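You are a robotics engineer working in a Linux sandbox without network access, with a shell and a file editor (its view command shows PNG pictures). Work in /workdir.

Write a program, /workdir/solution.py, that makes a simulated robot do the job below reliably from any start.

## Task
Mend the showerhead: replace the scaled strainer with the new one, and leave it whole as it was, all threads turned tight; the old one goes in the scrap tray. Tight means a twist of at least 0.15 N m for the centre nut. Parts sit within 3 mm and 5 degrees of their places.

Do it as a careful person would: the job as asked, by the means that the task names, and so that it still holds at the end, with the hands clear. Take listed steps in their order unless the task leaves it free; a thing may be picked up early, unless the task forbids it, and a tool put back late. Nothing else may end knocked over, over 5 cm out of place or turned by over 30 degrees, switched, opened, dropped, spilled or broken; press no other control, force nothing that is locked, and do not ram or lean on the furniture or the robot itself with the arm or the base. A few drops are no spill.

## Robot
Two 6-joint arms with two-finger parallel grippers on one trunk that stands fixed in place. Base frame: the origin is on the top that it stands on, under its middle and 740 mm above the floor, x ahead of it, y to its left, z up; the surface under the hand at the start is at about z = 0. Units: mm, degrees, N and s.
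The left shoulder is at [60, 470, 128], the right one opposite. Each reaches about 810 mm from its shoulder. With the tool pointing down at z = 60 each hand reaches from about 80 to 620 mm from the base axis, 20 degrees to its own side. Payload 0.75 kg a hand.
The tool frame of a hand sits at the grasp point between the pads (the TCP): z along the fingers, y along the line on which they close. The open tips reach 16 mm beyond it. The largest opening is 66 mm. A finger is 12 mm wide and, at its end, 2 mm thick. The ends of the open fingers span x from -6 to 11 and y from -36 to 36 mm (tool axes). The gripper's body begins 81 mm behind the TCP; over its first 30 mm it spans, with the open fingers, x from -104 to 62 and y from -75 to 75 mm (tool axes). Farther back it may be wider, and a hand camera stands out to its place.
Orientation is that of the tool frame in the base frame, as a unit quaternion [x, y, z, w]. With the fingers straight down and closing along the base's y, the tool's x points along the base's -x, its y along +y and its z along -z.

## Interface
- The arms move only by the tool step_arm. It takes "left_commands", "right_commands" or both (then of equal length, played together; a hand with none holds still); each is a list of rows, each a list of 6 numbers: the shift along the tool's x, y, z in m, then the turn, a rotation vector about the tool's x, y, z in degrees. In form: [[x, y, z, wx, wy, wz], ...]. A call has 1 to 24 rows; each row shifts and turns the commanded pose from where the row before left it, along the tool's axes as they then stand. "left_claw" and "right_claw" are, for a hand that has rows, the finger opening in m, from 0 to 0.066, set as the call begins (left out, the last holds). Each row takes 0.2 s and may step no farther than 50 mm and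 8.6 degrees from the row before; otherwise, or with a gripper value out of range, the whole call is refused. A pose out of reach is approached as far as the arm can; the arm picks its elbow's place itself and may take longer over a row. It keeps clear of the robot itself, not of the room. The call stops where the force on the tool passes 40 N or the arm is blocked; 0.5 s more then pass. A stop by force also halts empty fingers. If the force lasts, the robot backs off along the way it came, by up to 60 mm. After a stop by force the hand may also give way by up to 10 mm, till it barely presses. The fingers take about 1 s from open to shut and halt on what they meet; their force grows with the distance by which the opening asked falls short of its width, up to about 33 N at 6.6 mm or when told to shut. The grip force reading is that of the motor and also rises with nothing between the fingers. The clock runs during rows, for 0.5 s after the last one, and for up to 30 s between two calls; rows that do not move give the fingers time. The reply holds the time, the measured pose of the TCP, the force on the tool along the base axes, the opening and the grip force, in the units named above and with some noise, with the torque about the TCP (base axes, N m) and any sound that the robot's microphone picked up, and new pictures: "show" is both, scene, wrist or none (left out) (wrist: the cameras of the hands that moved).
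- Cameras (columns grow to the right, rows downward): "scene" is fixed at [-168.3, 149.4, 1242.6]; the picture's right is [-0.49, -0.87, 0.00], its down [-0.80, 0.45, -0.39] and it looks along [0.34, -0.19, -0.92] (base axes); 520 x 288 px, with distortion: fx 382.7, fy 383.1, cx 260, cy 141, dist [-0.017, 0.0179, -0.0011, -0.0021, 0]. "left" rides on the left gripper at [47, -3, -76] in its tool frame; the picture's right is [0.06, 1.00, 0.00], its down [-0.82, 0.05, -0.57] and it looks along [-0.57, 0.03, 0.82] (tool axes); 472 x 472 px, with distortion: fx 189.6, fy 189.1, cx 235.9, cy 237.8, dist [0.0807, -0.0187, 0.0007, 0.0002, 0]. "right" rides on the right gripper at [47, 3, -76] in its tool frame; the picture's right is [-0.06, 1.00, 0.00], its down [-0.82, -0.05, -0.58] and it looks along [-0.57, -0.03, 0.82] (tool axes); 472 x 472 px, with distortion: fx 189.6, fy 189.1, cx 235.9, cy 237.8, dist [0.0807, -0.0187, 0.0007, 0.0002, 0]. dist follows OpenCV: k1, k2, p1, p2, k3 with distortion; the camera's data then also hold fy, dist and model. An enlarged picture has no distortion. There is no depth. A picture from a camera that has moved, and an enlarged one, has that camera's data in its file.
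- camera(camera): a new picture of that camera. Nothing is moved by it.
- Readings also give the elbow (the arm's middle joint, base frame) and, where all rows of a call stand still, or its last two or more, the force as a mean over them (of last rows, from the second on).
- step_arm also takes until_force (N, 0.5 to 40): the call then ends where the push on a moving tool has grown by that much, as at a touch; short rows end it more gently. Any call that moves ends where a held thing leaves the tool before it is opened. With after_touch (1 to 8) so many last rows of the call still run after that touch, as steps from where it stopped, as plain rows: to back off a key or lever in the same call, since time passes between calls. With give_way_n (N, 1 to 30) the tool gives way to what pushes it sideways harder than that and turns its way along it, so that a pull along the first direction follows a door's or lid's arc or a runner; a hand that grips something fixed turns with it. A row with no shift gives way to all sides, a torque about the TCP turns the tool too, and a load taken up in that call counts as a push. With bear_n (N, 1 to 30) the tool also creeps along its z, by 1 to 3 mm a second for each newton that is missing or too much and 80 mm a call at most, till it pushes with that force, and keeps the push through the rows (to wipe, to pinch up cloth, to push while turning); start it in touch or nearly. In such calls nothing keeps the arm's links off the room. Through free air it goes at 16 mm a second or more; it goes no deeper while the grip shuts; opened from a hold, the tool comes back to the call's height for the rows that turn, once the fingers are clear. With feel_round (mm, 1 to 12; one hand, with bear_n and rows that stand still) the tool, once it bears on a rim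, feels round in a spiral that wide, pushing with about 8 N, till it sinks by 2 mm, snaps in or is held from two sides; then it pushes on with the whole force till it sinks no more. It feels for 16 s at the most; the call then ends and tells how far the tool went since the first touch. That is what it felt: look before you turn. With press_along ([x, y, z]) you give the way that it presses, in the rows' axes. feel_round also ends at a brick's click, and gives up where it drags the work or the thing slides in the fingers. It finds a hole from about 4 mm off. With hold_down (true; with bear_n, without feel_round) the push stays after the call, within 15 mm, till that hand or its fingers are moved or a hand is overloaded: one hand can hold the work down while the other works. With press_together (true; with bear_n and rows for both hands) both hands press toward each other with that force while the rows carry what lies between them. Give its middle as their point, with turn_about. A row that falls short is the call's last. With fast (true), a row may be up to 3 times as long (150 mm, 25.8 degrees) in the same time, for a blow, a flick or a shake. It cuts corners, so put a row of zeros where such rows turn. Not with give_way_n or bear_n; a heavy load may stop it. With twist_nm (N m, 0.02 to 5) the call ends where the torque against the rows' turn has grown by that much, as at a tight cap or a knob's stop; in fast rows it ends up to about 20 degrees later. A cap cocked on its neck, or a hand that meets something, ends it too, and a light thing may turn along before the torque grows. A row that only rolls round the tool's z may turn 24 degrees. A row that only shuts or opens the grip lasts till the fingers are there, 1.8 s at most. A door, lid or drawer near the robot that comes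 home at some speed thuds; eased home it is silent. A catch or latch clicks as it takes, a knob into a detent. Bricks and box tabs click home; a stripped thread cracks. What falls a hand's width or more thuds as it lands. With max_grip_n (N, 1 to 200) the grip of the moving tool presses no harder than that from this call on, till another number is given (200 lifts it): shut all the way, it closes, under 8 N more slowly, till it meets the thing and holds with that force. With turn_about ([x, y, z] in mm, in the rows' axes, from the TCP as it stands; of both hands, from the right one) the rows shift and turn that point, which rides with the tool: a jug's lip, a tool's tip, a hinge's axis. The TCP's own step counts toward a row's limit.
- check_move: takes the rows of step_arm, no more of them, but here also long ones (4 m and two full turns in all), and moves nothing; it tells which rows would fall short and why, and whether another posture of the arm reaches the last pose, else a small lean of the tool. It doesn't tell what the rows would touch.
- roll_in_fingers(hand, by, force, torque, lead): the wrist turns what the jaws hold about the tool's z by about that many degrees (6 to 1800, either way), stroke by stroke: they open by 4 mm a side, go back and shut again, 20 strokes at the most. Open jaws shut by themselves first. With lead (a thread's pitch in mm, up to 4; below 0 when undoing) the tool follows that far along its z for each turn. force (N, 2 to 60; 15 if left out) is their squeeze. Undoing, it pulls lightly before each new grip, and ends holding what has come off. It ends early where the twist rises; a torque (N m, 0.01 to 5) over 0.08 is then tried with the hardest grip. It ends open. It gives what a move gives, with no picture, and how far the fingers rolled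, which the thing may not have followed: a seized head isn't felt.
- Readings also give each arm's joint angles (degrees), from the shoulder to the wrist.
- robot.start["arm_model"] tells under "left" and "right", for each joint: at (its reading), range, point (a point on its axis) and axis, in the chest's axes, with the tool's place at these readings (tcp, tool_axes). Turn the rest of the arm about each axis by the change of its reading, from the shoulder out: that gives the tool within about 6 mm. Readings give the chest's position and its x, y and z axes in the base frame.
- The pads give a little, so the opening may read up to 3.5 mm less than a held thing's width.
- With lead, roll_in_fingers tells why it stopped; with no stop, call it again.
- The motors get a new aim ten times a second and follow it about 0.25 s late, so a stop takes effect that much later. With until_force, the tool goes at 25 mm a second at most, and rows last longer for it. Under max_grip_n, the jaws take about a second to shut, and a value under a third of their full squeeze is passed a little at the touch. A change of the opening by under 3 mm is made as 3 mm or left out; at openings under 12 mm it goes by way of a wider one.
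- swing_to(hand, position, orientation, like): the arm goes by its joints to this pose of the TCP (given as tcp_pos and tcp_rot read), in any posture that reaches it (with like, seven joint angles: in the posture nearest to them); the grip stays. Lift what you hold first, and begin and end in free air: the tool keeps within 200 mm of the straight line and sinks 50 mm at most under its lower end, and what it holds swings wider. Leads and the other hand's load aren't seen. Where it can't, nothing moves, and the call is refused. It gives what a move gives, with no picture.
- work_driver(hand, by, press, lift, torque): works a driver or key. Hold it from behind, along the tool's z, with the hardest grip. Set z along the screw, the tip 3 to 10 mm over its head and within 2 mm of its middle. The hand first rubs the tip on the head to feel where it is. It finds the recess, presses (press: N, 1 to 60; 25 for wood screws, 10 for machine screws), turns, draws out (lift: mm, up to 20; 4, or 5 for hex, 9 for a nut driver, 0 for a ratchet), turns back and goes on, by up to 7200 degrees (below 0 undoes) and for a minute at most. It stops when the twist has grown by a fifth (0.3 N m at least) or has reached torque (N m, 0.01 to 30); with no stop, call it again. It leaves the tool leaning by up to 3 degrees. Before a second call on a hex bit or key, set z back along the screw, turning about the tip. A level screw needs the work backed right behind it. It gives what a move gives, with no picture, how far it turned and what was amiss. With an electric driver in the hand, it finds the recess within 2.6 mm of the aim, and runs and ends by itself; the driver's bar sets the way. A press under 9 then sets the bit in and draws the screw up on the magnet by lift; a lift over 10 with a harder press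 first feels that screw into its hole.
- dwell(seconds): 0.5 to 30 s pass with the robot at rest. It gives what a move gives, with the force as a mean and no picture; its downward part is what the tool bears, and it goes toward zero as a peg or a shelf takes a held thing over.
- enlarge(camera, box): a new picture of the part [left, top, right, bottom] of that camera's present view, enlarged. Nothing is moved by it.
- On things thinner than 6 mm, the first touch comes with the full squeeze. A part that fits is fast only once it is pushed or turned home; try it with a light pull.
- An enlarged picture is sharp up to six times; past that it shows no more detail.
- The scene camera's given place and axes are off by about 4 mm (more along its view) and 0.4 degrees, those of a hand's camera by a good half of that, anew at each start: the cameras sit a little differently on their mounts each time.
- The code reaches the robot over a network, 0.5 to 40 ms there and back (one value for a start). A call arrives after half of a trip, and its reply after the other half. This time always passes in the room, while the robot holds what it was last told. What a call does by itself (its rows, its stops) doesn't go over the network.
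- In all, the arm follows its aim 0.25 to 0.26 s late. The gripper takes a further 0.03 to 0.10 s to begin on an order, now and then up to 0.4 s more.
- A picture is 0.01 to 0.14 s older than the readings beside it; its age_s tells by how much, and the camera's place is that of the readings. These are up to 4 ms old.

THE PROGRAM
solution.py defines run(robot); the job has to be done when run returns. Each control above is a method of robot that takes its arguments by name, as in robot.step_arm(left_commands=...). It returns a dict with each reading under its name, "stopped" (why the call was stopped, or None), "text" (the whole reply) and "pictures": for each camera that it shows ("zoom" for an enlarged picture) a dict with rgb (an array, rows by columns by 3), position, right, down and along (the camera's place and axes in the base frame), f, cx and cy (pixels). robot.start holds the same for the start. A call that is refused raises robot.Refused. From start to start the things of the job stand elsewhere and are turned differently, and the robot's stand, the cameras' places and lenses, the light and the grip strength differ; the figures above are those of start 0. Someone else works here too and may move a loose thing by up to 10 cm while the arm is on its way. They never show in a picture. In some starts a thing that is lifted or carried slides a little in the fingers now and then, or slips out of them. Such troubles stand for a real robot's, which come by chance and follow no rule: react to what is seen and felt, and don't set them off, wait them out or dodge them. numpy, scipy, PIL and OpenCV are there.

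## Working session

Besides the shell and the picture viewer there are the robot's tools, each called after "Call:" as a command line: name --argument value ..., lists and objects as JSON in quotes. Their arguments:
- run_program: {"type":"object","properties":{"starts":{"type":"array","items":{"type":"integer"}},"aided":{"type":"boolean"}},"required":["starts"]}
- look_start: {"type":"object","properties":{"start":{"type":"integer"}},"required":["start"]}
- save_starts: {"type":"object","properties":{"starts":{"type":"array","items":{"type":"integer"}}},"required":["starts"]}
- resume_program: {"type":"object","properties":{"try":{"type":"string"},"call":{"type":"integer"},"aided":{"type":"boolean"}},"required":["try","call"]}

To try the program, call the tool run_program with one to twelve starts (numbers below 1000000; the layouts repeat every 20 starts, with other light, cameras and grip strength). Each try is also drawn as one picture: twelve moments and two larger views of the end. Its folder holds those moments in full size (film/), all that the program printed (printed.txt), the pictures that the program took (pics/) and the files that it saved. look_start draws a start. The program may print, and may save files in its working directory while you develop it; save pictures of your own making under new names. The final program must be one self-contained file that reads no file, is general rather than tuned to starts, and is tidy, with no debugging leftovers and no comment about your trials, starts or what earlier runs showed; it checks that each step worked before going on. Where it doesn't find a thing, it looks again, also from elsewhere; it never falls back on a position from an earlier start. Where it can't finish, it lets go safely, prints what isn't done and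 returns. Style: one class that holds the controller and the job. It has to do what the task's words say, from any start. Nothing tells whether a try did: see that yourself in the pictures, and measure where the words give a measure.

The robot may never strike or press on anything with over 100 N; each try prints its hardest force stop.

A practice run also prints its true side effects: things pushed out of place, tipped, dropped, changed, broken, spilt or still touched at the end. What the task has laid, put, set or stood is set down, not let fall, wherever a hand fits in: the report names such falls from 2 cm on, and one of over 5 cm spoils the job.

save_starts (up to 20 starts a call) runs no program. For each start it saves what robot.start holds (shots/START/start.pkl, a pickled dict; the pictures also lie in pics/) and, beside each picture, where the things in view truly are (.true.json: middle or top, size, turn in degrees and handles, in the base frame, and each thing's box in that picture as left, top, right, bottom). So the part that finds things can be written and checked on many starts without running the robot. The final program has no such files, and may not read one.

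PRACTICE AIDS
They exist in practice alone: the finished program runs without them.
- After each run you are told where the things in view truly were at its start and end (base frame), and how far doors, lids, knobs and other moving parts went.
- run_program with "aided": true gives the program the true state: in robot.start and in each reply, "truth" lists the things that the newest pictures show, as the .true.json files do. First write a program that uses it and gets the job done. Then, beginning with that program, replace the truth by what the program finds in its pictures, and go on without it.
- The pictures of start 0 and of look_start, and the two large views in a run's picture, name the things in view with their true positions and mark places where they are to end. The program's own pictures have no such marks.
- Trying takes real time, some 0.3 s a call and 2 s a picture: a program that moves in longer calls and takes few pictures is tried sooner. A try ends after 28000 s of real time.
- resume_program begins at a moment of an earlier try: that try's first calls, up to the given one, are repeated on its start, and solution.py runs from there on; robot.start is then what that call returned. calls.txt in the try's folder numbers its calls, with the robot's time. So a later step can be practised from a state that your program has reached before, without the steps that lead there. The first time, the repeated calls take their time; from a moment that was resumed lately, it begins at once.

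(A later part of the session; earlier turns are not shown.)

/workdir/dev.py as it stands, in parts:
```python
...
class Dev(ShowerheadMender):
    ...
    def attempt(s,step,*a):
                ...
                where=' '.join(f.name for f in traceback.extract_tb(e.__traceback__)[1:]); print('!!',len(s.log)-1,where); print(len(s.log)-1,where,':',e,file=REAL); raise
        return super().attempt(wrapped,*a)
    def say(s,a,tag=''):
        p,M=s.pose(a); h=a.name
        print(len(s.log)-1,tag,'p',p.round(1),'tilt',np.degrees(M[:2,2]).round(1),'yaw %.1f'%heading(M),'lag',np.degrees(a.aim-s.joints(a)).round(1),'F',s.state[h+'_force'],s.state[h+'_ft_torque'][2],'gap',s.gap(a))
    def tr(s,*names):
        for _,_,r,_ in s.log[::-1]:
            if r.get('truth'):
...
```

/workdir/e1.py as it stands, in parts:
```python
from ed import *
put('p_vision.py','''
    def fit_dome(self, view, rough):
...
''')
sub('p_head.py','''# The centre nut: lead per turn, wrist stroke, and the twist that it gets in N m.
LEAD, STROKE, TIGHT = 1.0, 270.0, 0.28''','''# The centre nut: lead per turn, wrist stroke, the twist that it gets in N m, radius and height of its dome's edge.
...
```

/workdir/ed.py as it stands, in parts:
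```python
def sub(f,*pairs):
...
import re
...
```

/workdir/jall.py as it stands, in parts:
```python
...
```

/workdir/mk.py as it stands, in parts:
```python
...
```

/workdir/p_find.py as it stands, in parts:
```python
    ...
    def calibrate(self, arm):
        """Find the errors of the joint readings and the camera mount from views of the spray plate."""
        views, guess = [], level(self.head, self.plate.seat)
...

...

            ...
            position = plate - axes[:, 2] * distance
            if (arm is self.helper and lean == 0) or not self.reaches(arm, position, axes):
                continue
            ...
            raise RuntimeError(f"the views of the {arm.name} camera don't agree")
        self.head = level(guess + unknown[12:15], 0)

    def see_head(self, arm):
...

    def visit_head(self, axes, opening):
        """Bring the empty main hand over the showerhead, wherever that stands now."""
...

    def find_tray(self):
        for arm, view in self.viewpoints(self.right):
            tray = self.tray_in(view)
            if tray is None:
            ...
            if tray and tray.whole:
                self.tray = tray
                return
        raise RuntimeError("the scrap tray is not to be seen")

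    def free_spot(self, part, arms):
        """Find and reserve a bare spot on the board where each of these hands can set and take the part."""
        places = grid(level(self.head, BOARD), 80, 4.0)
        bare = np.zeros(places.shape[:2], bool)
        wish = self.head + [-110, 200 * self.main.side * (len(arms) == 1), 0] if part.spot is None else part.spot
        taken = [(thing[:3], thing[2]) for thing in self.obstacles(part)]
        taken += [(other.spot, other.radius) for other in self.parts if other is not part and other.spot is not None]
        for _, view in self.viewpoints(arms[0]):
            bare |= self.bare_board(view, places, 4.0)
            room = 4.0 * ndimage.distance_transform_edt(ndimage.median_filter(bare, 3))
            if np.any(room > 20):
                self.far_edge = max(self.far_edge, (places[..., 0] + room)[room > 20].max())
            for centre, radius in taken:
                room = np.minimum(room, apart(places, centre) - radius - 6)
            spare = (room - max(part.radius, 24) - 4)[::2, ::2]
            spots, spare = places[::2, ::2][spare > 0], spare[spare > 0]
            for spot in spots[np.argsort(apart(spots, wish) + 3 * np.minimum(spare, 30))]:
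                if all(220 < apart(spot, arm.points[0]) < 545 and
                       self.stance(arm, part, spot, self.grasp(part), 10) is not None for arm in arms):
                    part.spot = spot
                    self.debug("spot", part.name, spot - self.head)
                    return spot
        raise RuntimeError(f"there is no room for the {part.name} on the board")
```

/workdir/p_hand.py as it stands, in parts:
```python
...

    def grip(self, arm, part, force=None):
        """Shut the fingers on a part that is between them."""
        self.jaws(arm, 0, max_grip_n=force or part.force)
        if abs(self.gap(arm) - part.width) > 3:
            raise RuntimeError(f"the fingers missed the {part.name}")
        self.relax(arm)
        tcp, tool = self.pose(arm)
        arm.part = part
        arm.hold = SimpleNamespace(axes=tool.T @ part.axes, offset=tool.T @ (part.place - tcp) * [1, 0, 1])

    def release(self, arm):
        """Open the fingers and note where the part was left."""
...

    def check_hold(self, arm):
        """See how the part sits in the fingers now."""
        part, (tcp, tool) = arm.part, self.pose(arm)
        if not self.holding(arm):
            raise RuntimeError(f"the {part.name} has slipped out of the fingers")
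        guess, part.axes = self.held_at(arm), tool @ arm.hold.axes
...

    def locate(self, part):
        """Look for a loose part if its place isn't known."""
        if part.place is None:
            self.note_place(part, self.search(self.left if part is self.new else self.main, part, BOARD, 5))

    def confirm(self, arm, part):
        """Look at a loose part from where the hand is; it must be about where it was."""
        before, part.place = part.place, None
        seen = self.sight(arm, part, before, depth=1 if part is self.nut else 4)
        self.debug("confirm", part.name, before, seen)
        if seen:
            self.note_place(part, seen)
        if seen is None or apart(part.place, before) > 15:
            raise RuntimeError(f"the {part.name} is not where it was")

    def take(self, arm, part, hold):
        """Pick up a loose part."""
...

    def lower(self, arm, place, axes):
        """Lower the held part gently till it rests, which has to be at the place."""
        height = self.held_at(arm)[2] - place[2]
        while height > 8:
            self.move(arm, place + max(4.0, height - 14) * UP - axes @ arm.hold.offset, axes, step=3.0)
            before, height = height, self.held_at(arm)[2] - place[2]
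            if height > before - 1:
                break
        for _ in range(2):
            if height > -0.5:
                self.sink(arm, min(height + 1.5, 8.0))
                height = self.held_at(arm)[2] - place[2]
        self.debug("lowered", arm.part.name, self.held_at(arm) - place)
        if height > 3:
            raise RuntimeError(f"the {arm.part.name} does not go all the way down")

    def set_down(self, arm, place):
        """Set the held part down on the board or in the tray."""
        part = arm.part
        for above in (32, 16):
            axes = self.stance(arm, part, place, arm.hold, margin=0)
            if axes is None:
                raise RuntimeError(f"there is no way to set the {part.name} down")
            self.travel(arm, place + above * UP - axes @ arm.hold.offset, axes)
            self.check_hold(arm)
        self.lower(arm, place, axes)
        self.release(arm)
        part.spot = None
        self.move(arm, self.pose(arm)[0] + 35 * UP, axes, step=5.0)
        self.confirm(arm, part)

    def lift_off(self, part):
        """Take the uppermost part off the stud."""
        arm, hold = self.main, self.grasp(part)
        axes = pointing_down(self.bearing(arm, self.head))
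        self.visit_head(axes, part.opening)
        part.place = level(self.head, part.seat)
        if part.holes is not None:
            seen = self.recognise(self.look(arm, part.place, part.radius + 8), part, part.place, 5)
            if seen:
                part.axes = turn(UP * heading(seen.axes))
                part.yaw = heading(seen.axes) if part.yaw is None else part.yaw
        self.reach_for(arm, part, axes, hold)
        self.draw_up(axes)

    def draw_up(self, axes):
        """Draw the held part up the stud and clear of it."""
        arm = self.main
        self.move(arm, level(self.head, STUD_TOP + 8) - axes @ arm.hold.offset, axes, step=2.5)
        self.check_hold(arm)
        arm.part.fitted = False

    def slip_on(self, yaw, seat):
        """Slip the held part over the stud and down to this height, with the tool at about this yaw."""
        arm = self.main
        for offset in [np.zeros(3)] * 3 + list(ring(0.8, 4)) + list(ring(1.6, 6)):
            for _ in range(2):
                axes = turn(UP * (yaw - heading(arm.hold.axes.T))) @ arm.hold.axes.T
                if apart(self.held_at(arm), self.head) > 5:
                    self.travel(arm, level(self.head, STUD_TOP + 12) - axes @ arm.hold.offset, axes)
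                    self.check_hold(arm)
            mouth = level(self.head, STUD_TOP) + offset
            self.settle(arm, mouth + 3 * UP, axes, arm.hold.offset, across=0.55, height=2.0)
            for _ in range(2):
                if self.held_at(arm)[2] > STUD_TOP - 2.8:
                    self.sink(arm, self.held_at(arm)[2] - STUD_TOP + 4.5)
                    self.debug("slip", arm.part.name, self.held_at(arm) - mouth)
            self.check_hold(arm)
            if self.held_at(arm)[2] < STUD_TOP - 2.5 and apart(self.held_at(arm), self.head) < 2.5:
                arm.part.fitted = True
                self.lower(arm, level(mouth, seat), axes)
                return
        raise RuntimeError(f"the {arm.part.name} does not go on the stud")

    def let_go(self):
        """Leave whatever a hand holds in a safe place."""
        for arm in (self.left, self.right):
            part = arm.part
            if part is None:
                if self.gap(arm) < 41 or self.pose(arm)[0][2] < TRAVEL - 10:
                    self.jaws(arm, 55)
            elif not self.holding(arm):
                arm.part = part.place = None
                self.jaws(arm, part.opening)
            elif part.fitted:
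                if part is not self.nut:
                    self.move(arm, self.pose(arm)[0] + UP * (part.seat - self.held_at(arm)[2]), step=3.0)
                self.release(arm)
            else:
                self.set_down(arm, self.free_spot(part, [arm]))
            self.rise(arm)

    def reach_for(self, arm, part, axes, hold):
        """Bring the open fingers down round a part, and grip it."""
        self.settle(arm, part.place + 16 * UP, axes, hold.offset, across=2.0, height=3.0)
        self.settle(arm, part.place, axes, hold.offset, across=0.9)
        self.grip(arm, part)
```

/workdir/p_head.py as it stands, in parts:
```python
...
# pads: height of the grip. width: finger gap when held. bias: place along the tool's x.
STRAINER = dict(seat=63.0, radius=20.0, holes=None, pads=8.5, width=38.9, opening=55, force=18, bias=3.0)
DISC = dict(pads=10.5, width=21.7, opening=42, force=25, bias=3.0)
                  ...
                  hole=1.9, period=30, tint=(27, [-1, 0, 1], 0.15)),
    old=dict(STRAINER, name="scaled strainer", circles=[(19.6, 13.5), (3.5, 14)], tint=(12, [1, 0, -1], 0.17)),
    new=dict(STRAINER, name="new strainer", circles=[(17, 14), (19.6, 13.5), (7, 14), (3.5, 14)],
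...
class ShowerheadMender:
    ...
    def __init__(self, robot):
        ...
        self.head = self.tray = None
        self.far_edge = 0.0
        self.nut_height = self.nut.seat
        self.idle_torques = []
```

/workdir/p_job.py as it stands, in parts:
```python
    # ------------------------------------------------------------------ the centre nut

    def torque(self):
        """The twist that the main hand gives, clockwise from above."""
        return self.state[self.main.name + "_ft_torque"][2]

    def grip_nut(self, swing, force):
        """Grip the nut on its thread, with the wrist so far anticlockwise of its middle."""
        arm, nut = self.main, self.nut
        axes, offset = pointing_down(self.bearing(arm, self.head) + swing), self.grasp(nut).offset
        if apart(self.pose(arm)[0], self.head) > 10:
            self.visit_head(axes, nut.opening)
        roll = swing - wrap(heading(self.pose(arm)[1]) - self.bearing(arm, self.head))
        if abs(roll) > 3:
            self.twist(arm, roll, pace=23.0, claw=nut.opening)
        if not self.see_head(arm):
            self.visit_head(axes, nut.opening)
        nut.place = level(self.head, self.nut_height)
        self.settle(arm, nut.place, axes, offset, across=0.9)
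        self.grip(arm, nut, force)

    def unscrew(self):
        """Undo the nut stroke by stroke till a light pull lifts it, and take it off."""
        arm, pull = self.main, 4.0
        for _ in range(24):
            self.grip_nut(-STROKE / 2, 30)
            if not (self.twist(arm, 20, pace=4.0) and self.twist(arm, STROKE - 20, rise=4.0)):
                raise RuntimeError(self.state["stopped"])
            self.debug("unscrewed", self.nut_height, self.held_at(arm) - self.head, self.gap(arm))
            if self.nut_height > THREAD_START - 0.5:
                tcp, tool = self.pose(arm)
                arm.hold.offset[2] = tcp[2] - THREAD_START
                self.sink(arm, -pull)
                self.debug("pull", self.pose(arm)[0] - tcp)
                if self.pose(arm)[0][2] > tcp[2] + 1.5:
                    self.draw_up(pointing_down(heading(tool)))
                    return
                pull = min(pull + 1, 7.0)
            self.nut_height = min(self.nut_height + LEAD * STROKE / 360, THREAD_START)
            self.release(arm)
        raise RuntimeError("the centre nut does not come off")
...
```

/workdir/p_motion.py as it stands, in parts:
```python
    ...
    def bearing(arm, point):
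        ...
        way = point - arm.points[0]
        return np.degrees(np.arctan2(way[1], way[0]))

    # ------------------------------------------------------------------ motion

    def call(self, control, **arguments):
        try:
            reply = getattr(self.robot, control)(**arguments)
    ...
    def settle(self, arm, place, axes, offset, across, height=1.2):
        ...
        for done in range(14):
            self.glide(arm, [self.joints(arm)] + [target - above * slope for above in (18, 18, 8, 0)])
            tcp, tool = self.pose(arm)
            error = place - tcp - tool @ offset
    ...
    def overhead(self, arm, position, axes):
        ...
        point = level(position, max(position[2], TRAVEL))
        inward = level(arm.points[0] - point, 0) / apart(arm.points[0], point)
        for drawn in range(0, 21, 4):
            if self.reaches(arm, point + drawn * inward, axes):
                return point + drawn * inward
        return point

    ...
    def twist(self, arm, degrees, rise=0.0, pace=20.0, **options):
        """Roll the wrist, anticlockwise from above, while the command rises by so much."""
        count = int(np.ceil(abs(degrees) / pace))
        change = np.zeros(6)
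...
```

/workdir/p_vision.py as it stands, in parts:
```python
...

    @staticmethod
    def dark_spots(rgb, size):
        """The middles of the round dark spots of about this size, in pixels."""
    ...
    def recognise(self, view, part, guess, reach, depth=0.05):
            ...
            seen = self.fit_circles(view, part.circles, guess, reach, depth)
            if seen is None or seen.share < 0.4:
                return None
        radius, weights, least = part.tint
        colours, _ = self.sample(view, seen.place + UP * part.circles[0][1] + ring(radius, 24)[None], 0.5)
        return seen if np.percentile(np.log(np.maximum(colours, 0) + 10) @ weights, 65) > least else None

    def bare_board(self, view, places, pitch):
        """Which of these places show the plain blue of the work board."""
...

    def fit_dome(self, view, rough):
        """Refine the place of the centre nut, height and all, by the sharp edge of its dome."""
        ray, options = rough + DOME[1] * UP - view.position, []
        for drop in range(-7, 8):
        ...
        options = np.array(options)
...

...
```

```bash
cd /workdir && mkdir -p v020 && cp p_*.py v020/ && cat > e2.py <<'E'
from ed import *
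# ---------------- vision
s=open('p_vision.py').read(); s=s[:s.index('    def fit_dome')]; open('p_vision.py','w').write(s)
sub('p_vision.py','''    @staticmethod
    def dark_spots''','''    def fit_dome(self, view, rough):
        """Refine the place of the centre nut, height and all, by the sharp edge of its dome."""
        ray, options = rough + DOME[1] * UP - view.position, []
        for rise in range(-7, 8):
            places, votes = self.circle_votes(view, [DOME], rough + ray * rise / ray[2], 1.2,
                                              max(0.12, norm(ray) / view.focal[0]))
            options.append([votes.max(), *places.reshape(-1, 3)[votes.argmax()]])
        options = np.array(options)
        return np.average(options[:, 1:], axis=0, weights=np.exp(40 * options[:, 0]))

    @staticmethod
    def dark_spots''',
'''            if seen is None or seen.share < 0.4:
                return None
''','''            if seen is None or seen.share < 0.4:
                return None
            if part is self.nut:
                seen.place = self.fit_dome(view, seen.place)
''',
'''    def bare_board''','''    def brass_in(self, view, reach):
        """The most brassy point at the height of the stud's top, within reach of its place, or None."""
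        places = grid(level(self.head, STUD_TOP), int(reach / 0.4), 0.4)
        colours, inside = self.sample(view, places, 0.4)
        yellow = colours[..., :2].min(2)
        brass = cv2.GaussianBlur((yellow - colours[..., 2]) * inside * (yellow > 1.45 * colours[..., 2]), (0, 0), 3)
        self.debug("brass", float(brass.max()))
        return places.reshape(-1, 3)[brass.argmax()] if brass.max() > 22 else None

    def bare_board''')
# ---------------- head
sub('p_head.py','pads=8.5, width=38.9','pads=9.5, width=38.9',
'''        self.far_edge = 0.0
''','''        self.board = grid(np.array([300, 0, BOARD]), 100, 4.0)
        self.bare = np.zeros(self.board.shape[:2], bool)
        self.far_edge = 0.0
''',
'''        self.nut_height = self.nut.seat
''','')
# ---------------- motion
sub('p_motion.py','''            self.glide(arm, [self.joints(arm)] + [target - above * slope for above in (18, 18, 8, 0)])
''','''            start, top = self.joints(arm), target - 18 * slope
            way_up = np.linspace(start, top, int(np.degrees(norm(top - start)) / 5.5) + 2)
            self.glide(arm, [*way_up, top, target - 8 * slope, target])
''',
'''        inward = level(arm.points[0] - point, 0) / apart(arm.points[0], point)
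        for drawn in range(0, 21, 4):
            if self.reaches(arm, point + drawn * inward, axes):
                return point + drawn * inward
''','''        for drawn in np.outer(range(0, 21, 4), self.inward(arm, point)):
            if self.reaches(arm, point + drawn, axes):
                return point + drawn
''',
'''        return np.degrees(np.arctan2(way[1], way[0]))
''','''        return np.degrees(np.arctan2(way[1], way[0]))

    @staticmethod
    def inward(arm, point):
        return level(arm.points[0] - point, 0) / apart(arm.points[0], point)
''')
# ---------------- find
sub('p_find.py','''        """Find the errors of the joint readings and the camera mount from views of the spray plate."""''',
'''        """Find the errors of the joint readings and the camera mount, and the spray plate's place and yaw."""''',
'if (arm is self.helper and lean == 0) or not self.reaches(arm, position, axes):','if not self.reaches(arm, position, axes):',
'''        self.head = level(guess + unknown[12:15], 0)
''','''        return level(guess + unknown[12:15], 0), unknown[15]

    def survey(self):
        """Find the showerhead, make both arms agree on where it is, and choose the nearer as the main one."""
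        for arm in (self.left, self.right):
            arm.offsets, arm.mount = np.zeros(6), np.zeros(6)
        self.head = level(self.search(self.right, self.plate, self.plate.seat, 8).place, 0)
        arms = sorted((self.left, self.right), key=lambda arm: arm.side * self.head[1])
        places, yaws = zip(*[self.calibrate(arm) for arm in arms])
        levers = [place - arm.points[0] for arm, place in zip(arms, places)]

        def swung(angles):
            return [arm.points[0] + turn(UP * angle) @ lever for arm, angle, lever in zip(arms, angles, levers)]

        def misfit(angles):
            return np.r_[np.subtract(*swung(angles))[:2] / 2, wrap(np.diff(yaws + angles), 60) / 0.3, angles / 2]

        angles = least_squares(misfit, np.zeros(2)).x
        self.debug("align", angles, misfit(angles), swung(angles))
        if np.abs(misfit(angles)).max() > 6:
            raise RuntimeError("the two hands don't agree on the showerhead's place")
        for arm, angle in zip(arms, angles):
            arm.offsets[0] += np.radians(angle) * arm.axes[0, 2]
        nearer = norm(levers).argmin()
        self.main, self.helper, self.head = arms[nearer], arms[1 - nearer], swung(angles)[nearer]
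''')
put('p_find.py','''
    def see_head(self):
        """Refine the place of the stud from where the main hand is. False if it isn't there."""
        view, seen = self.look(self.main, level(self.head, 100), 56), None
        brass = None if self.nut.fitted else self.brass_in(view, 10)
        if brass is not None:
            seen = self.fit_circles(view, [(2, 0)], brass, 1.2)
        if self.plate.fitted and (seen is None or seen.share < 0.45):
            seen = self.recognise(view, self.plate, level(self.head, self.plate.seat), 10)
        self.debug("head", seen)
        if seen is None or seen.share < 0.3:
            return False
        self.head = level(seen.place, 0)
        return True
''','''
    def visit_head(self, swing=0.0):
        """Bring the empty main hand over the showerhead, wherever that stands now."""
        arm = self.main
        for self.head in self.head_guesses():
            axes = pointing_down(self.bearing(arm, self.head) + swing)
            position = self.overhead(arm, self.head, axes)
            if self.reaches(arm, position, axes):
                self.travel(arm, position, axes, claw=55)
                if self.see_head():
                    return
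        raise RuntimeError("the showerhead is not to be found within reach")

    def on_stud(self, part):
        """Look from over the showerhead whether a part sits on the stud, and note how."""
        guess = level(self.head, part.seat + 3 * (part is self.nut))
        seen = self.recognise(self.look(self.main, guess + 8 * UP, part.radius + 8), part, guess, 6, 3)
        self.debug("on_stud", part.name, self.head, seen)
        part.fitted = seen is not None and apart(seen.place, self.head) < 3 and tilt(seen.axes) < 5
        part.place = level(self.head, seen.place[2]) if part.fitted else None
        if part.fitted:
            part.axes = turn(UP * heading(seen.axes))
        return part.fitted
''','''
    def free_spot(self, part, arms):
        """Find and reserve a bare spot on the board where each of these hands can set and take the part."""
        wish = self.head + [-110, 200 * self.main.side * (len(arms) == 1), 0] if part.spot is None else part.spot
        taken = [(thing[:3], thing[2]) for thing in self.obstacles(part)]
        taken += [(other.spot, other.radius) for other in self.parts if other is not part and other.spot is not None]
        for bare in [self.bare] if arms[0].part else self.board_maps(arms[0]):
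            room = 4.0 * ndimage.distance_transform_edt(bare)
            if np.any(room > 20):
                self.far_edge = max(self.far_edge, (self.board[..., 0] + room)[room > 20].max())
            for centre, radius in taken:
                room = np.minimum(room, apart(self.board, centre) - radius - 6)
            spare = (room - max(part.radius, 24) - 4)[::2, ::2]
            spots, spare = self.board[::2, ::2][spare > 0], spare[spare > 0]
            for spot in spots[np.argsort(apart(spots, wish) + 3 * np.minimum(spare, 30))]:
                if all(220 < apart(spot, arm.points[0]) < 545 and
                       self.stance(arm, part, spot, self.grasp(part), 10) is not None for arm in arms):
                    part.spot = spot
                    self.debug("spot", part.name, spot - self.head)
                    return spot
        raise RuntimeError(f"there is no room for the {part.name} on the board")
''')
sub('p_find.py','''    def visit_head(''','''    def head_guesses(self):
        """Where the showerhead was, and then where one wide view after another shows its rim."""
        yield self.head
        for _, view in self.viewpoints(self.main):
            places, votes = self.circle_votes(view, [(50, 0)], np.array([290, 0, BOWL_RIM]), 240, 2.0)
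            yield level(places.reshape(-1, 3)[votes.argmax()], 0)

    def visit_head(''',
'''        for self.head in self.head_guesses():
            axes = pointing_down(self.bearing(arm, self.head) + swing)
            position = self.overhead(arm, self.head, axes)
            if self.reaches(arm, position, axes):
''','''        for guess in self.head_guesses():
            axes = pointing_down(self.bearing(arm, guess) + swing)
            position = self.overhead(arm, guess, axes)
            if self.reaches(arm, position, axes):
                self.head = guess
''',
'''    def free_spot(''','''    def board_maps(self, arm):
        """Map the bare part of the board anew, from one viewpoint more each time."""
        bare = np.zeros_like(self.bare)
        for _, view in self.viewpoints(arm):
            bare |= self.bare_board(view, self.board, 4.0)
            self.bare = ndimage.median_filter(bare, 3)
            yield self.bare

    def free_spot(''')
# ---------------- hand
put('p_hand.py','''
    def grip(self, arm, part, force=None):
        """Shut the fingers on a part that is between them."""
        self.drive(arm, [self.joints(arm)] * 3, claw=0, max_grip_n=force or part.force)
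        if abs(self.gap(arm) - part.width) > 3:
            raise RuntimeError(f"the fingers missed the {part.name}")
        self.relax(arm)
        tcp, tool = self.pose(arm)
        arm.part = part
        arm.hold = SimpleNamespace(axes=tool.T @ part.axes, offset=tool.T @ (part.place - tcp) * [1, 0, 1])
''','''
    def check_hold(self, arm):
        if not self.see_hold(arm):
            raise RuntimeError(f"the {arm.part.name} sits askew in the fingers")
''','''
    def locate(self, part):
        """Look for a part whose place isn't known: on the stud first, then all round."""
        if part.place is None:
            self.visit_head()
            if not self.on_stud(part):
                self.note_place(part, self.search(self.main, part, BOARD, 5))
''','''
    def confirm(self, arm, part):
        """Look at a loose part from where the hand is; it must be about where it was."""
        before, part.place = part.place, None
        seen = self.sight(arm, part, before, depth=4)
        self.debug("confirm", part.name, before, seen)
        if seen:
            self.note_place(part, seen)
        if seen is None or apart(part.place, before) > 15:
            raise RuntimeError(f"the {part.name} is not where it was")
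''','''
    def lower(self, arm, place, axes):
        """Lower the held part gently till it rests. False if that is short of the place."""
        height = self.held_at(arm)[2] - place[2]
        while height > 8:
            self.move(arm, place + max(4.0, height - 14) * UP - axes @ arm.hold.offset, axes, step=3.0)
            before, height = height, self.held_at(arm)[2] - place[2]
            if height > before - 4:
                break
        for _ in range(2):
            if height > -0.5:
                self.sink(arm, min(height + 1.5, 7.0))
                height = self.held_at(arm)[2] - place[2]
        self.debug("lowered", arm.part.name, self.held_at(arm) - place)
        return height < 3 or self.see_hold(arm) and self.held_at(arm)[2] < place[2] + 3
''','''
    def set_down(self, arm, place):
        """Set the held part down on the board or in the tray; one that sits askew is left where it rests."""
        part = arm.part
        for above in (32, 16):
            axes = self.stance(arm, part, place, arm.hold, margin=0)
            if axes is None:
                self.bare &= apart(self.board, place) > 10
                raise RuntimeError(f"there is no way to set the {part.name} down")
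            self.travel(arm, place + above * UP - axes @ arm.hold.offset, axes)
            upright = self.see_hold(arm)
        if not self.lower(arm, place, axes) and upright:
            self.bare &= apart(self.board, place) > part.radius
            raise RuntimeError(f"something lies under the {part.name}")
        self.release(arm)
        part.spot = None
        self.move(arm, self.pose(arm)[0] + 35 * UP, axes, step=5.0)
        self.confirm(arm, part)
''','''
    def lift_off(self, part):
        """Take the uppermost part off the stud."""
        arm = self.main
        self.visit_head()
        if not self.on_stud(part):
            raise RuntimeError(f"the {part.name} is not on the stud")
        if part.holes is not None and part.yaw is None:
            part.yaw = heading(part.axes)
        part.place[2] = part.seat
        axes = pointing_down(self.bearing(arm, self.head))
        self.reach_for(arm, part, axes, self.grasp(part))
        self.draw_up(axes)
''','''
    def draw_up(self, axes):
        """Draw the held part up the stud and clear of it."""
        arm = self.main
        self.move(arm, level(self.head, STUD_TOP + 8) - axes @ arm.hold.offset, axes, step=2.5)
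        self.check_hold(arm)
        if arm.part is self.nut and not self.see_head():
            raise RuntimeError("the showerhead came up with the centre nut")
        arm.part.fitted = False
''','''
    def slip_on(self, yaw, seat):
        """Slip the held part over the stud and down to this height, with the tool at about this yaw."""
        arm = self.main
        self.travel(arm, level(self.head + 85 * self.inward(arm, self.head), TRAVEL),
                    pointing_down(self.bearing(arm, self.head)))
        if self.brass_in(self.look(arm, level(self.head, STUD_TOP), 25), 4) is None:
            raise RuntimeError("the stud is not where it was")
        for offset in [np.zeros(3)] * 3 + list(ring(0.8, 4)) + list(ring(1.6, 6)):
            for _ in range(2):
                axes = turn(UP * (yaw - heading(arm.hold.axes.T))) @ arm.hold.axes.T
                if apart(self.held_at(arm), self.head) > 5:
                    self.travel(arm, level(self.head, STUD_TOP + 12) - axes @ arm.hold.offset, axes)
                    self.check_hold(arm)
            if tilt(axes) > 8:
                raise RuntimeError(f"the {arm.part.name} has tipped in the fingers")
            mouth = level(self.head, STUD_TOP) + offset
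            self.settle(arm, mouth + 3 * UP, axes, arm.hold.offset, across=0.55, height=2.0)
            for _ in range(2):
                if self.held_at(arm)[2] > STUD_TOP - 2.8:
                    self.sink(arm, self.held_at(arm)[2] - STUD_TOP + 4.5)
                    self.debug("slip", arm.part.name, self.held_at(arm) - mouth)
            self.check_hold(arm)
            if self.held_at(arm)[2] < STUD_TOP - 2.5 and apart(self.held_at(arm), self.head) < 2.5:
                arm.part.fitted, arm.part.place = True, level(self.head, seat)
                if not self.lower(arm, level(mouth, seat), axes):
                    raise RuntimeError(f"the {arm.part.name} does not go all the way down")
                return
        raise RuntimeError(f"the {arm.part.name} does not go on the stud")
''','''
    def let_go(self):
        """Leave whatever a hand holds in a safe place."""
        for arm in (self.left, self.right):
            part = arm.part
            if part is None:
                if self.gap(arm) < 41:
                    self.jaws(arm, 55)
            elif not self.holding(arm):
                arm.part = part.place = None
                part.fitted = False
                self.jaws(arm, part.opening)
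            elif part.fitted:
                self.lower(arm, part.place, self.pose(arm)[1])
                self.release(arm)
            else:
                self.set_down(arm, self.free_spot(part, [arm]))
            self.rise(arm)
''','''
    def reach_for(self, arm, part, axes, hold):
        """Bring the open fingers down round a part, and grip it."""
        if abs(self.gap(arm) - part.opening) > 3:
            self.jaws(arm, part.opening)
        self.settle(arm, part.place + 16 * UP, axes, hold.offset, across=2.0, height=3.0)
        self.settle(arm, part.place, axes, hold.offset, across=0.9)
        self.grip(arm, part)
''')
sub('p_hand.py','''    def check_hold(''','''    def see_hold(self, arm):
        """See how the part sits in the fingers now. False if it is too far askew to tell."""
        part, (tcp, tool) = arm.part, self.pose(arm)
        if not self.holding(arm):
            raise RuntimeError(f"the {part.name} has slipped out of the fingers")
        guess, part.axes = self.held_at(arm), tool @ arm.hold.axes
        seen = self.recognise(self.look(arm, guess + 8 * UP, part.radius + 8), part, guess, 8, 3)
        self.debug("hold", part.name, arm.hold.offset, seen and (tool.T @ (seen.place - tcp), turn_of(seen.axes), seen.share))
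        if seen:
            arm.hold.offset = tool.T @ (seen.place - tcp)
            if part.holes is not None:
                arm.hold.axes = tool.T @ seen.axes
        return seen is not None

    def check_hold(''')
open('p_job.py','w').write('''    # ------------------------------------------------------------------ the centre nut

    def torque(self):
        """The twist that the main hand gives, clockwise from above."""
        return self.state[self.main.name + "_ft_torque"][2]

    def grip_nut(self, swing, force):
        """Grip the nut on its thread, with the wrist so far anticlockwise of its middle."""
        arm, nut = self.main, self.nut
        if apart(self.pose(arm)[0], self.head) > 25:
            self.visit_head(swing)
        roll = swing - wrap(heading(self.pose(arm)[1]) - self.bearing(arm, self.head))
        self.twist(arm, roll, pace=23.0, claw=nut.opening)
        if not self.see_head():
            self.visit_head(swing)
        if not self.on_stud(nut):
            raise RuntimeError("the centre nut is not on the stud")
        self.nut_height = np.clip(self.nut_height, nut.place[2] - 1, nut.place[2] + 1)
        nut.place[2] = self.nut_height
        self.settle(arm, nut.place, pointing_down(self.bearing(arm, self.head) + swing), self.grasp(nut).offset, 0.9)
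        self.grip(arm, nut, force)

    def unscrew(self):
        """Undo the nut stroke by stroke till a light pull lifts it, and take it off."""
        arm, pull = self.main, 4.0
        for _ in range(24):
            self.grip_nut(-STROKE / 2, 30)
            if not (self.twist(arm, 20, pace=4.0) and self.twist(arm, STROKE - 20, rise=4.0)):
                raise RuntimeError(self.state["stopped"])
            self.debug("unscrewed", self.nut_height, self.held_at(arm) - self.head, self.gap(arm))
            if self.nut_height > THREAD_START - 0.7:
                if self.held_at(arm)[2] < THREAD_START + 2:
                    self.sink(arm, -pull)
                self.debug("pull", self.held_at(arm) - self.head)
                if self.held_at(arm)[2] > THREAD_START + 2:
                    self.draw_up(pointing_down(heading(self.pose(arm)[1])))
                    return
                pull = min(pull + 0.5, 6.0)
            self.nut_height = min(self.nut_height + LEAD * STROKE / 360, THREAD_START)
            self.release(arm)
        raise RuntimeError("the centre nut does not come off")

    def screw(self, pace):
        """One clockwise stroke with a light push. False if it ended on a rising twist."""
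        arm = self.main
        self.sink(arm, 1.0)
        roll = self.joints(arm)[5]
        free = self.twist(arm, -STROKE, pace=pace, twist_nm=0.15)
        self.nut_height = max(self.nut_height - LEAD * abs(self.joints(arm)[5] - roll) / (2 * np.pi), self.nut.seat)
        if free:
            self.idle_torques.append(self.torque())
        self.debug("screwed", free, self.nut_height, self.held_at(arm) - self.head, self.gap(arm), self.torque())
        self.release(arm)
        return free

    def tighten(self):
        """Turn the gripped nut on in small steps. True once the measured twist is enough."""
        arm, idle = self.main, max(np.median(self.idle_torques or [0.0]), 0.0)
        for _ in range(40):
            self.twist(arm, -1.2)
            self.debug("tight", self.torque(), idle, np.degrees(arm.aim - self.joints(arm))[5], self.gap(arm))
            if self.torque() > idle + TIGHT:
                return self.holding(arm)
        return False

    def refit_nut(self):
        """Set the nut on the stud, run it down with a light grip, and tighten it on its seat."""
        arm, nut, binds = self.main, self.nut, 0
        self.locate(nut)
        if not nut.fitted:
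            self.fetch(nut)
            self.slip_on(self.bearing(arm, self.head) + STROKE / 2, THREAD_START)
            self.nut_height = THREAD_START
            self.screw(12.0)
        for _ in range(20):
            self.grip_nut(STROKE / 2, 12)
            if self.screw(20.0 if self.nut_height > nut.seat + 1.2 else 5.0):
                continue
            if self.nut_height > nut.seat + 1.2:
                binds += 1
                if binds > 2:
                    break
                continue
            self.grip_nut(0, 33)
            tight = self.tighten()
            self.release(arm)
            if tight:
                return
        self.unscrew()
        raise RuntimeError("the centre nut does not run down its thread")

    # ------------------------------------------------------------------ the job

    def take_stock(self):
        """Make sure of the tray, the new strainer and room for the parts before anything is taken apart."""
        self.find_tray()
        self.free_spot(self.new, [self.left])
        self.new.spot = None
        self.note_place(self.new, self.search(self.left, self.new, BOARD, 5))
        self.bring_near(self.new)
        if self.main is self.left:
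            self.free_spot(self.old, [self.main, self.helper])
        for part in (self.plate, self.spreader):
            self.free_spot(part, [self.main])

    def bring_near(self, part):
        """See to it that a loose part lies where the main hand can take it upright."""
        if self.stance(self.main, part, part.place, self.grasp(part), margin=6) is not None:
            return
        choice = self.choose_grasp(part, [part.place], [self.main, self.helper])
        if choice is None:
            part.place = None
            raise RuntimeError(f"the {part.name} is out of reach")
        arm, hold = choice
        spot = self.free_spot(part, [arm] if arm is self.main else [arm, self.main])
        self.take(arm, part, hold)
        self.set_down(arm, spot)

    def fetch(self, part):
        """Take a fresh look at the stud, and pick up the part that is to go on it."""
        self.bring_near(part)
        self.visit_head()
        self.take(self.main, part, self.grasp(part))

    def remove(self, part):
        """Take a part off the showerhead and lay it on the board."""
        if not part.fitted:
            self.locate(part)
        if part.fitted:
            spot = self.free_spot(part, [self.main])
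            if part is self.nut:
                self.unscrew()
            else:
                self.lift_off(part)
            self.set_down(self.main, spot)

    def scrap(self):
        """Take the old strainer out and lay it in the tray, by way of the board if that is too far."""
        old = self.old
        if not old.fitted:
            self.locate(old)
        self.find_tray()
        if old.fitted:
            direct = self.stance(self.main, old, self.tray.place, self.grasp(old)) is not None
            spot = self.tray.place if direct else self.free_spot(old, [self.main, self.helper])
            self.lift_off(old)
            self.set_down(self.main, spot)
        if apart(old.place, self.tray.place) > 40:
            choice = self.choose_grasp(old, [old.place, self.tray.place], [self.right, self.left])
            if choice is None:
                raise RuntimeError("the scrap tray is out of reach")
            self.take(choice[0], old, choice[1])
            self.set_down(choice[0], self.tray.place)

    def refit(self, part):
        """Put a part on the stud, turned as it was, and see that it sits."""
        arm = self.main
        self.locate(part)
        if not part.fitted:
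            self.fetch(part)
            yaw = self.bearing(arm, self.head)
            if part.yaw is not None:
                swing = wrap(part.yaw + heading(arm.hold.axes.T) - yaw)
                yaw += swing if abs(swing) < 160 else wrap(swing, part.period)
            self.slip_on(yaw, part.seat)
            self.release(arm)
            self.move(arm, self.overhead(arm, self.head, self.pose(arm)[1]), step=5.0)
        self.visit_head()
        if not self.on_stud(part) or part.place[2] > part.seat + 3:
            raise RuntimeError(f"the {part.name} is not in its seat")

    def check_tray(self):
        """See that the old strainer still lies in the tray, and put it there if not."""
        arm = self.find_tray()
        seen, self.old.place = self.sight(arm, self.old, self.tray.place, depth=4), None
        if seen:
            self.note_place(self.old, seen)
        if seen is None or apart(self.old.place, self.tray.place) > 40:
            self.scrap()

    def attempt(self, step, *arguments):
        """Do a step; after a mishap, let go safely and take it up again."""
        for _ in range(6):
            try:
                self.let_go()
                step(*arguments)
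                return True
            except RuntimeError as mishap:
                print(f"Trouble: {mishap}.")
        return False

    def steps(self):
        return [("find the showerhead", self.survey),
                ("find the tray and the new strainer", self.take_stock),
                ("undo the centre nut", self.remove, self.nut),
                ("take off the spray plate", self.remove, self.plate),
                ("take out the water spreader", self.remove, self.spreader),
                ("lay the scaled strainer in the tray", self.scrap),
                ("fit the new strainer", self.refit, self.new),
                ("refit the water spreader", self.refit, self.spreader),
                ("refit the spray plate", self.refit, self.plate),
                ("screw the centre nut on tight", self.refit_nut),
                ("check the scrap tray", self.check_tray)]

    def mend(self):
        steps = self.steps()
        while steps and self.attempt(*steps[0][1:]):
            steps.pop(0)
        for arm in (self.left, self.right):
            self.attempt(self.withdraw, arm)
        print("Not done: " + "; ".join(step[0] for step in steps) + "." if steps else "The showerhead is mended.")
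''')
sub('p_find.py','''    def find_tray(self):
''','''    def find_tray(self):
        """Find the scrap tray; gives the arm that looks at it."""
''','''                self.tray = tray
                return
''','''                self.tray = tray
                return arm
''')
sub('p_motion.py','count = int(np.ceil(abs(degrees) / pace))','count = int(abs(degrees) / pace) + 1')
sub('p_head.py','''        self.idle_torques = []''','''        self.nut_height = self.nut.seat
        self.idle_torques = []''')
E
python3 e2.py && python3 mk.py jall.py && cat > t6.py <<'E'
from off import *
ShowerheadMender.debug=lambda s,*a:print('   ',*a)
for run in ('020_start0','020_start1','020_start4','020_start9','020_start12'):
    L=load(run)
    idx=[int(l.split()[0]) for l in open('runs/'+run+'/out.txt') if ' head <' in l]
    for i in idx:
        b,a,v=at(run,i)
        b.brass_in(v,10)
        for p in b.parts[1:]:
            s=b.recognise(v,p,level(b.head,p.seat),6,3)
            if s or (p.fitted and p is [q for q in b.parts if q.fitted][0]): print(run,i,p.name,p.fitted,s and (s.place-level(b.head,p.seat),round(s.share,2)))
E
python3 t6.py | paste - - | cut -c1-200
```

```text
    brass 75.12435913085938	020_start0 218 spray plate True (array([ 0.24,  0.34, -0.27]), np.float64(0.92))
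    brass 64.46963500976562	020_start0 246 water spreader True (array([-0.3 ,  0.05,  0.2 ]), np.float64(0.83))
    brass 67.24585723876953	020_start0 276 scaled strainer True (array([-0.21, -0.57,  1.66]), np.float64(0.81))
    brass 44.2390022277832	    brass 69.48143768310547
020_start0 342 new strainer True (array([ 0.06, -0.35,  0.14]), np.float64(0.84))	    brass 70.76544189453125
020_start0 370 water spreader True (array([-0.54,  0.38,  0.12]), np.float64(0.83))	    brass 60.17293930053711
020_start1 178 spray plate True (array([-0.27,  0.  , -0.3 ]), np.float64(0.93))	    brass 59.740962982177734
020_start1 204 water spreader True (array([ 0.07,  0.12, -0.24]), np.float64(0.96))	    brass 55.27388381958008
020_start1 216 water spreader True (array([-0.21,  0.67, -0.24]), np.float64(0.96))	    brass 60.75723648071289
020_start1 253 scaled strainer True (array([0.03, 0.25, 1.28]), np.float64(0.89))	    brass 53.88203048706055
    brass 56.39527893066406	    brass 55.72881317138672
020_start1 351 new strainer True (array([ 0.75, -0.32,  0.31]), np.float64(0.81))	    brass 58.506813049316406
020_start1 388 water spreader True (array([ 0.28, -0.2 , -0.04]), np.float64(0.96))	    brass 55.983421325683594
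020_start1 403 water spreader True (array([ 0.18, -0.38, -0.12]), np.float64(1.0))	    brass 81.5121078491211
020_start4 205 spray plate True (array([ 0.12, -0.13, -0.06]), np.float64(0.93))	    brass 74.66431427001953
020_start4 230 water spreader True (array([ 0.18,  0.25, -0.3 ]), np.float64(0.83))	    brass 77.54012298583984
020_start4 257 scaled strainer True (array([-1.9 , -3.39,  1.09]), np.float64(0.79))	    brass 65.93709564208984
    brass 71.96743774414062	020_start4 317 new strainer True (array([-0.04, -0.48,  0.45]), np.float64(0.81))
    brass 72.3806381225586	020_start4 349 water spreader True (array([-0.42,  0.31, -0.14]), np.float64(0.96))
    brass 54.068702697753906	020_start9 171 spray plate True (array([ 0.02, -0.12, -0.11]), np.float64(0.93))
    brass 60.61478042602539	020_start9 197 water spreader True (array([-0.13,  0.19, -0.01]), np.float64(0.96))
    brass 58.296939849853516	020_start9 229 scaled strainer True (array([-0.37,  0.51,  1.71]), np.float64(0.83))
    brass 61.55878829956055	    brass 64.89558410644531
020_start9 314 new strainer True (array([ 0.54, -0.57,  0.27]), np.float64(0.8))	    brass 58.85036087036133
020_start9 344 water spreader True (array([-0.71, -0.07,  0.1 ]), np.float64(0.83))	    brass 83.48155212402344
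020_start12 184 spray plate True (array([ 0.32, -0.01, -0.42]), np.float64(0.9))	    brass 83.37956237792969
020_start12 210 water spreader True (array([-0.24,  0.17, -0.02]), np.float64(0.88))	    brass 83.46174621582031
020_start12 243 scaled strainer True (array([-2.04,  3.1 ,  1.75]), np.float64(0.86))	    brass 81.9195556640625
    brass 78.20946502685547	020_start12 336 new strainer True (array([0.25, 0.68, 0.35]), np.float64(0.82))
    brass 76.97698974609375	020_start12 365 water spreader True (array([0.37, 0.49, 0.11]), np.float64(0.96))
    brass 79.76226043701172	020_start12 477 water spreader True (array([-1.15,  2.56,  0.02]), np.float64(0.83))
    brass 80.49462890625	020_start12 584 water spreader True (array([-1.06,  1.93,  0.01]), np.float64(0.96))
    brass 80.50463104248047	020_start12 620 water spreader True (array([-1.53,  2.53,  0.17]), np.float64(0.83))
```

```bash
cd /workdir && python3 - <<'E'
from ed import *
sub('p_head.py','circles=[(19.6, 13.5), (3.5, 14)], tint=(12','circles=[(19.8, 13.5), (3.5, 14)], tint=(12')
sub('dev.py',"""        return super().attempt(wrapped,*a)
""","""        return super().attempt(wrapped,*a)
    def let_go(s):
        try: super().let_go()
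        except RuntimeError as e:
            where=' '.join(f.name for f in traceback.extract_tb(e.__traceback__)[1:]); print('!!',len(s.log)-1,where); print(len(s.log)-1,where,':',e,file=REAL); raise
""")
E
python3 mk.py jall.py; python3 -m pyflakes solution.py 2>/dev/null | head; df -h . | tail -1; du -sh runs; nproc
```

```text
/dev/vda        252G  2.2G   79G   3% /
785M	runs
2
```

Call:
run_program --starts '[4,7,12]' --aided true

```text
start 4: the program ran to its end; ended at 864 s after 545 calls; force stops 0; side effects: none; picture: runs/021_start4/film.png
truly, at the start (base frame, mm): new strainer middle [485.0, -4.0, 18.0], turned -71.0 degrees; spray plate middle [365.0, -40.0, 97.0], turned -90.0 degrees; centre nut middle [365.0, -40.0, 112.0], turned -90.0 degrees; scrap tray top [445.0, -240.0, 15.0], turned -90.0 degrees; showerhead middle [365.0, -40.0, 63.0], turned -90.0 degrees; scrap tray middle [445.0, -240.0, 24.0], turned -90.0 degrees; showerhead work board middle [375.0, -40.0, 6.0], turned -90.0 degrees; showerhead leaflet middle [647.0, -69.0, 133.0], turned -89.0 degrees
truly, at the end (base frame, mm): new strainer middle [365.0, -44.0, 70.0], turned -129.0 degrees; spray plate middle [366.0, -44.0, 97.0], turned -94.0 degrees; scaled strainer middle [443.0, -239.0, 22.0], turned -117.0 degrees; scrap tray top [445.0, -240.0, 15.0], turned -90.0 degrees; scrap tray middle [445.0, -240.0, 24.0], turned -90.0 degrees
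The showerhead is mended.

start 7: the program ran to its end; ended at 912 s after 578 calls; force stops 0; side effects: none; picture: runs/021_start7/film.png
truly, at the start (base frame, mm): new strainer middle [344.0, 105.0, 18.0], turned -176.0 degrees; spray plate middle [365.0, 10.0, 97.0], turned -90.0 degrees; centre nut middle [365.0, 10.0, 112.0], turned -90.0 degrees; scrap tray top [445.0, -190.0, 15.0], turned -90.0 degrees; scrap tray middle [445.0, -190.0, 24.0], turned -90.0 degrees; showerhead middle [365.0, 10.0, 63.0], turned -90.0 degrees; showerhead work board middle [375.0, 10.0, 6.0], turned -90.0 degrees; showerhead leaflet middle [641.0, -10.0, 133.0], turned -89.0 degrees
truly, at the end (base frame, mm): new strainer middle [366.0, 14.0, 70.0], turned 45.0 degrees; water spreader middle [366.0, 14.0, 83.0], turned -86.0 degrees; spray plate middle [366.0, 13.0, 97.0], turned -87.0 degrees; centre nut middle [366.0, 13.0, 112.0], turned -100.0 degrees; scaled strainer middle [442.0, -193.0, 22.0], turned 37.0 degrees; scrap tray top [445.0, -189.0, 15.0], turned -90.0 degrees; scrap tray middle [445.0, -189.0, 24.0], turned -90.0 degrees
479 refit_nut grip_nut settle : the left hand does not get to [362.  11. 109.]
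The showerhead is mended.

start 12: the program ran to its end; ended at 917 s after 585 calls; force stops 0; side effects: none; picture: runs/021_start12/film.png
truly, at the start (base frame, mm): new strainer middle [255.0, 116.0, 18.0], turned 151.0 degrees; spray plate middle [315.0, 10.0, 97.0], turned -90.0 degrees; centre nut middle [315.0, 10.0, 112.0], turned -90.0 degrees; scrap tray top [395.0, -190.0, 15.0], turned -90.0 degrees; scrap tray middle [395.0, -190.0, 24.0], turned -90.0 degrees; showerhead middle [315.0, 10.0, 63.0], turned -90.0 degrees; showerhead work board middle [325.0, 10.0, 6.0], turned -90.0 degrees; showerhead leaflet middle [591.0, 88.0, 133.0], turned -89.0 degrees
truly, at the end (base frame, mm): new strainer middle [316.0, 14.0, 70.0], turned -174.0 degrees; water spreader middle [317.0, 14.0, 83.0], turned -86.0 degrees; spray plate middle [317.0, 14.0, 97.0], turned -86.0 degrees; centre nut middle [317.0, 14.0, 112.0], turned -180.0 degrees; scaled strainer middle [394.0, -190.0, 22.0], turned -176.0 degrees; scrap tray top [395.0, -189.0, 15.0], turned -90.0 degrees; scrap tray middle [395.0, -189.0, 24.0], turned -90.0 degrees
434 refit_nut fetch take reach_for grip : the fingers missed the centre nut
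443 refit_nut fetch take confirm : the centre nut is not where it was
The showerhead is mended.
```

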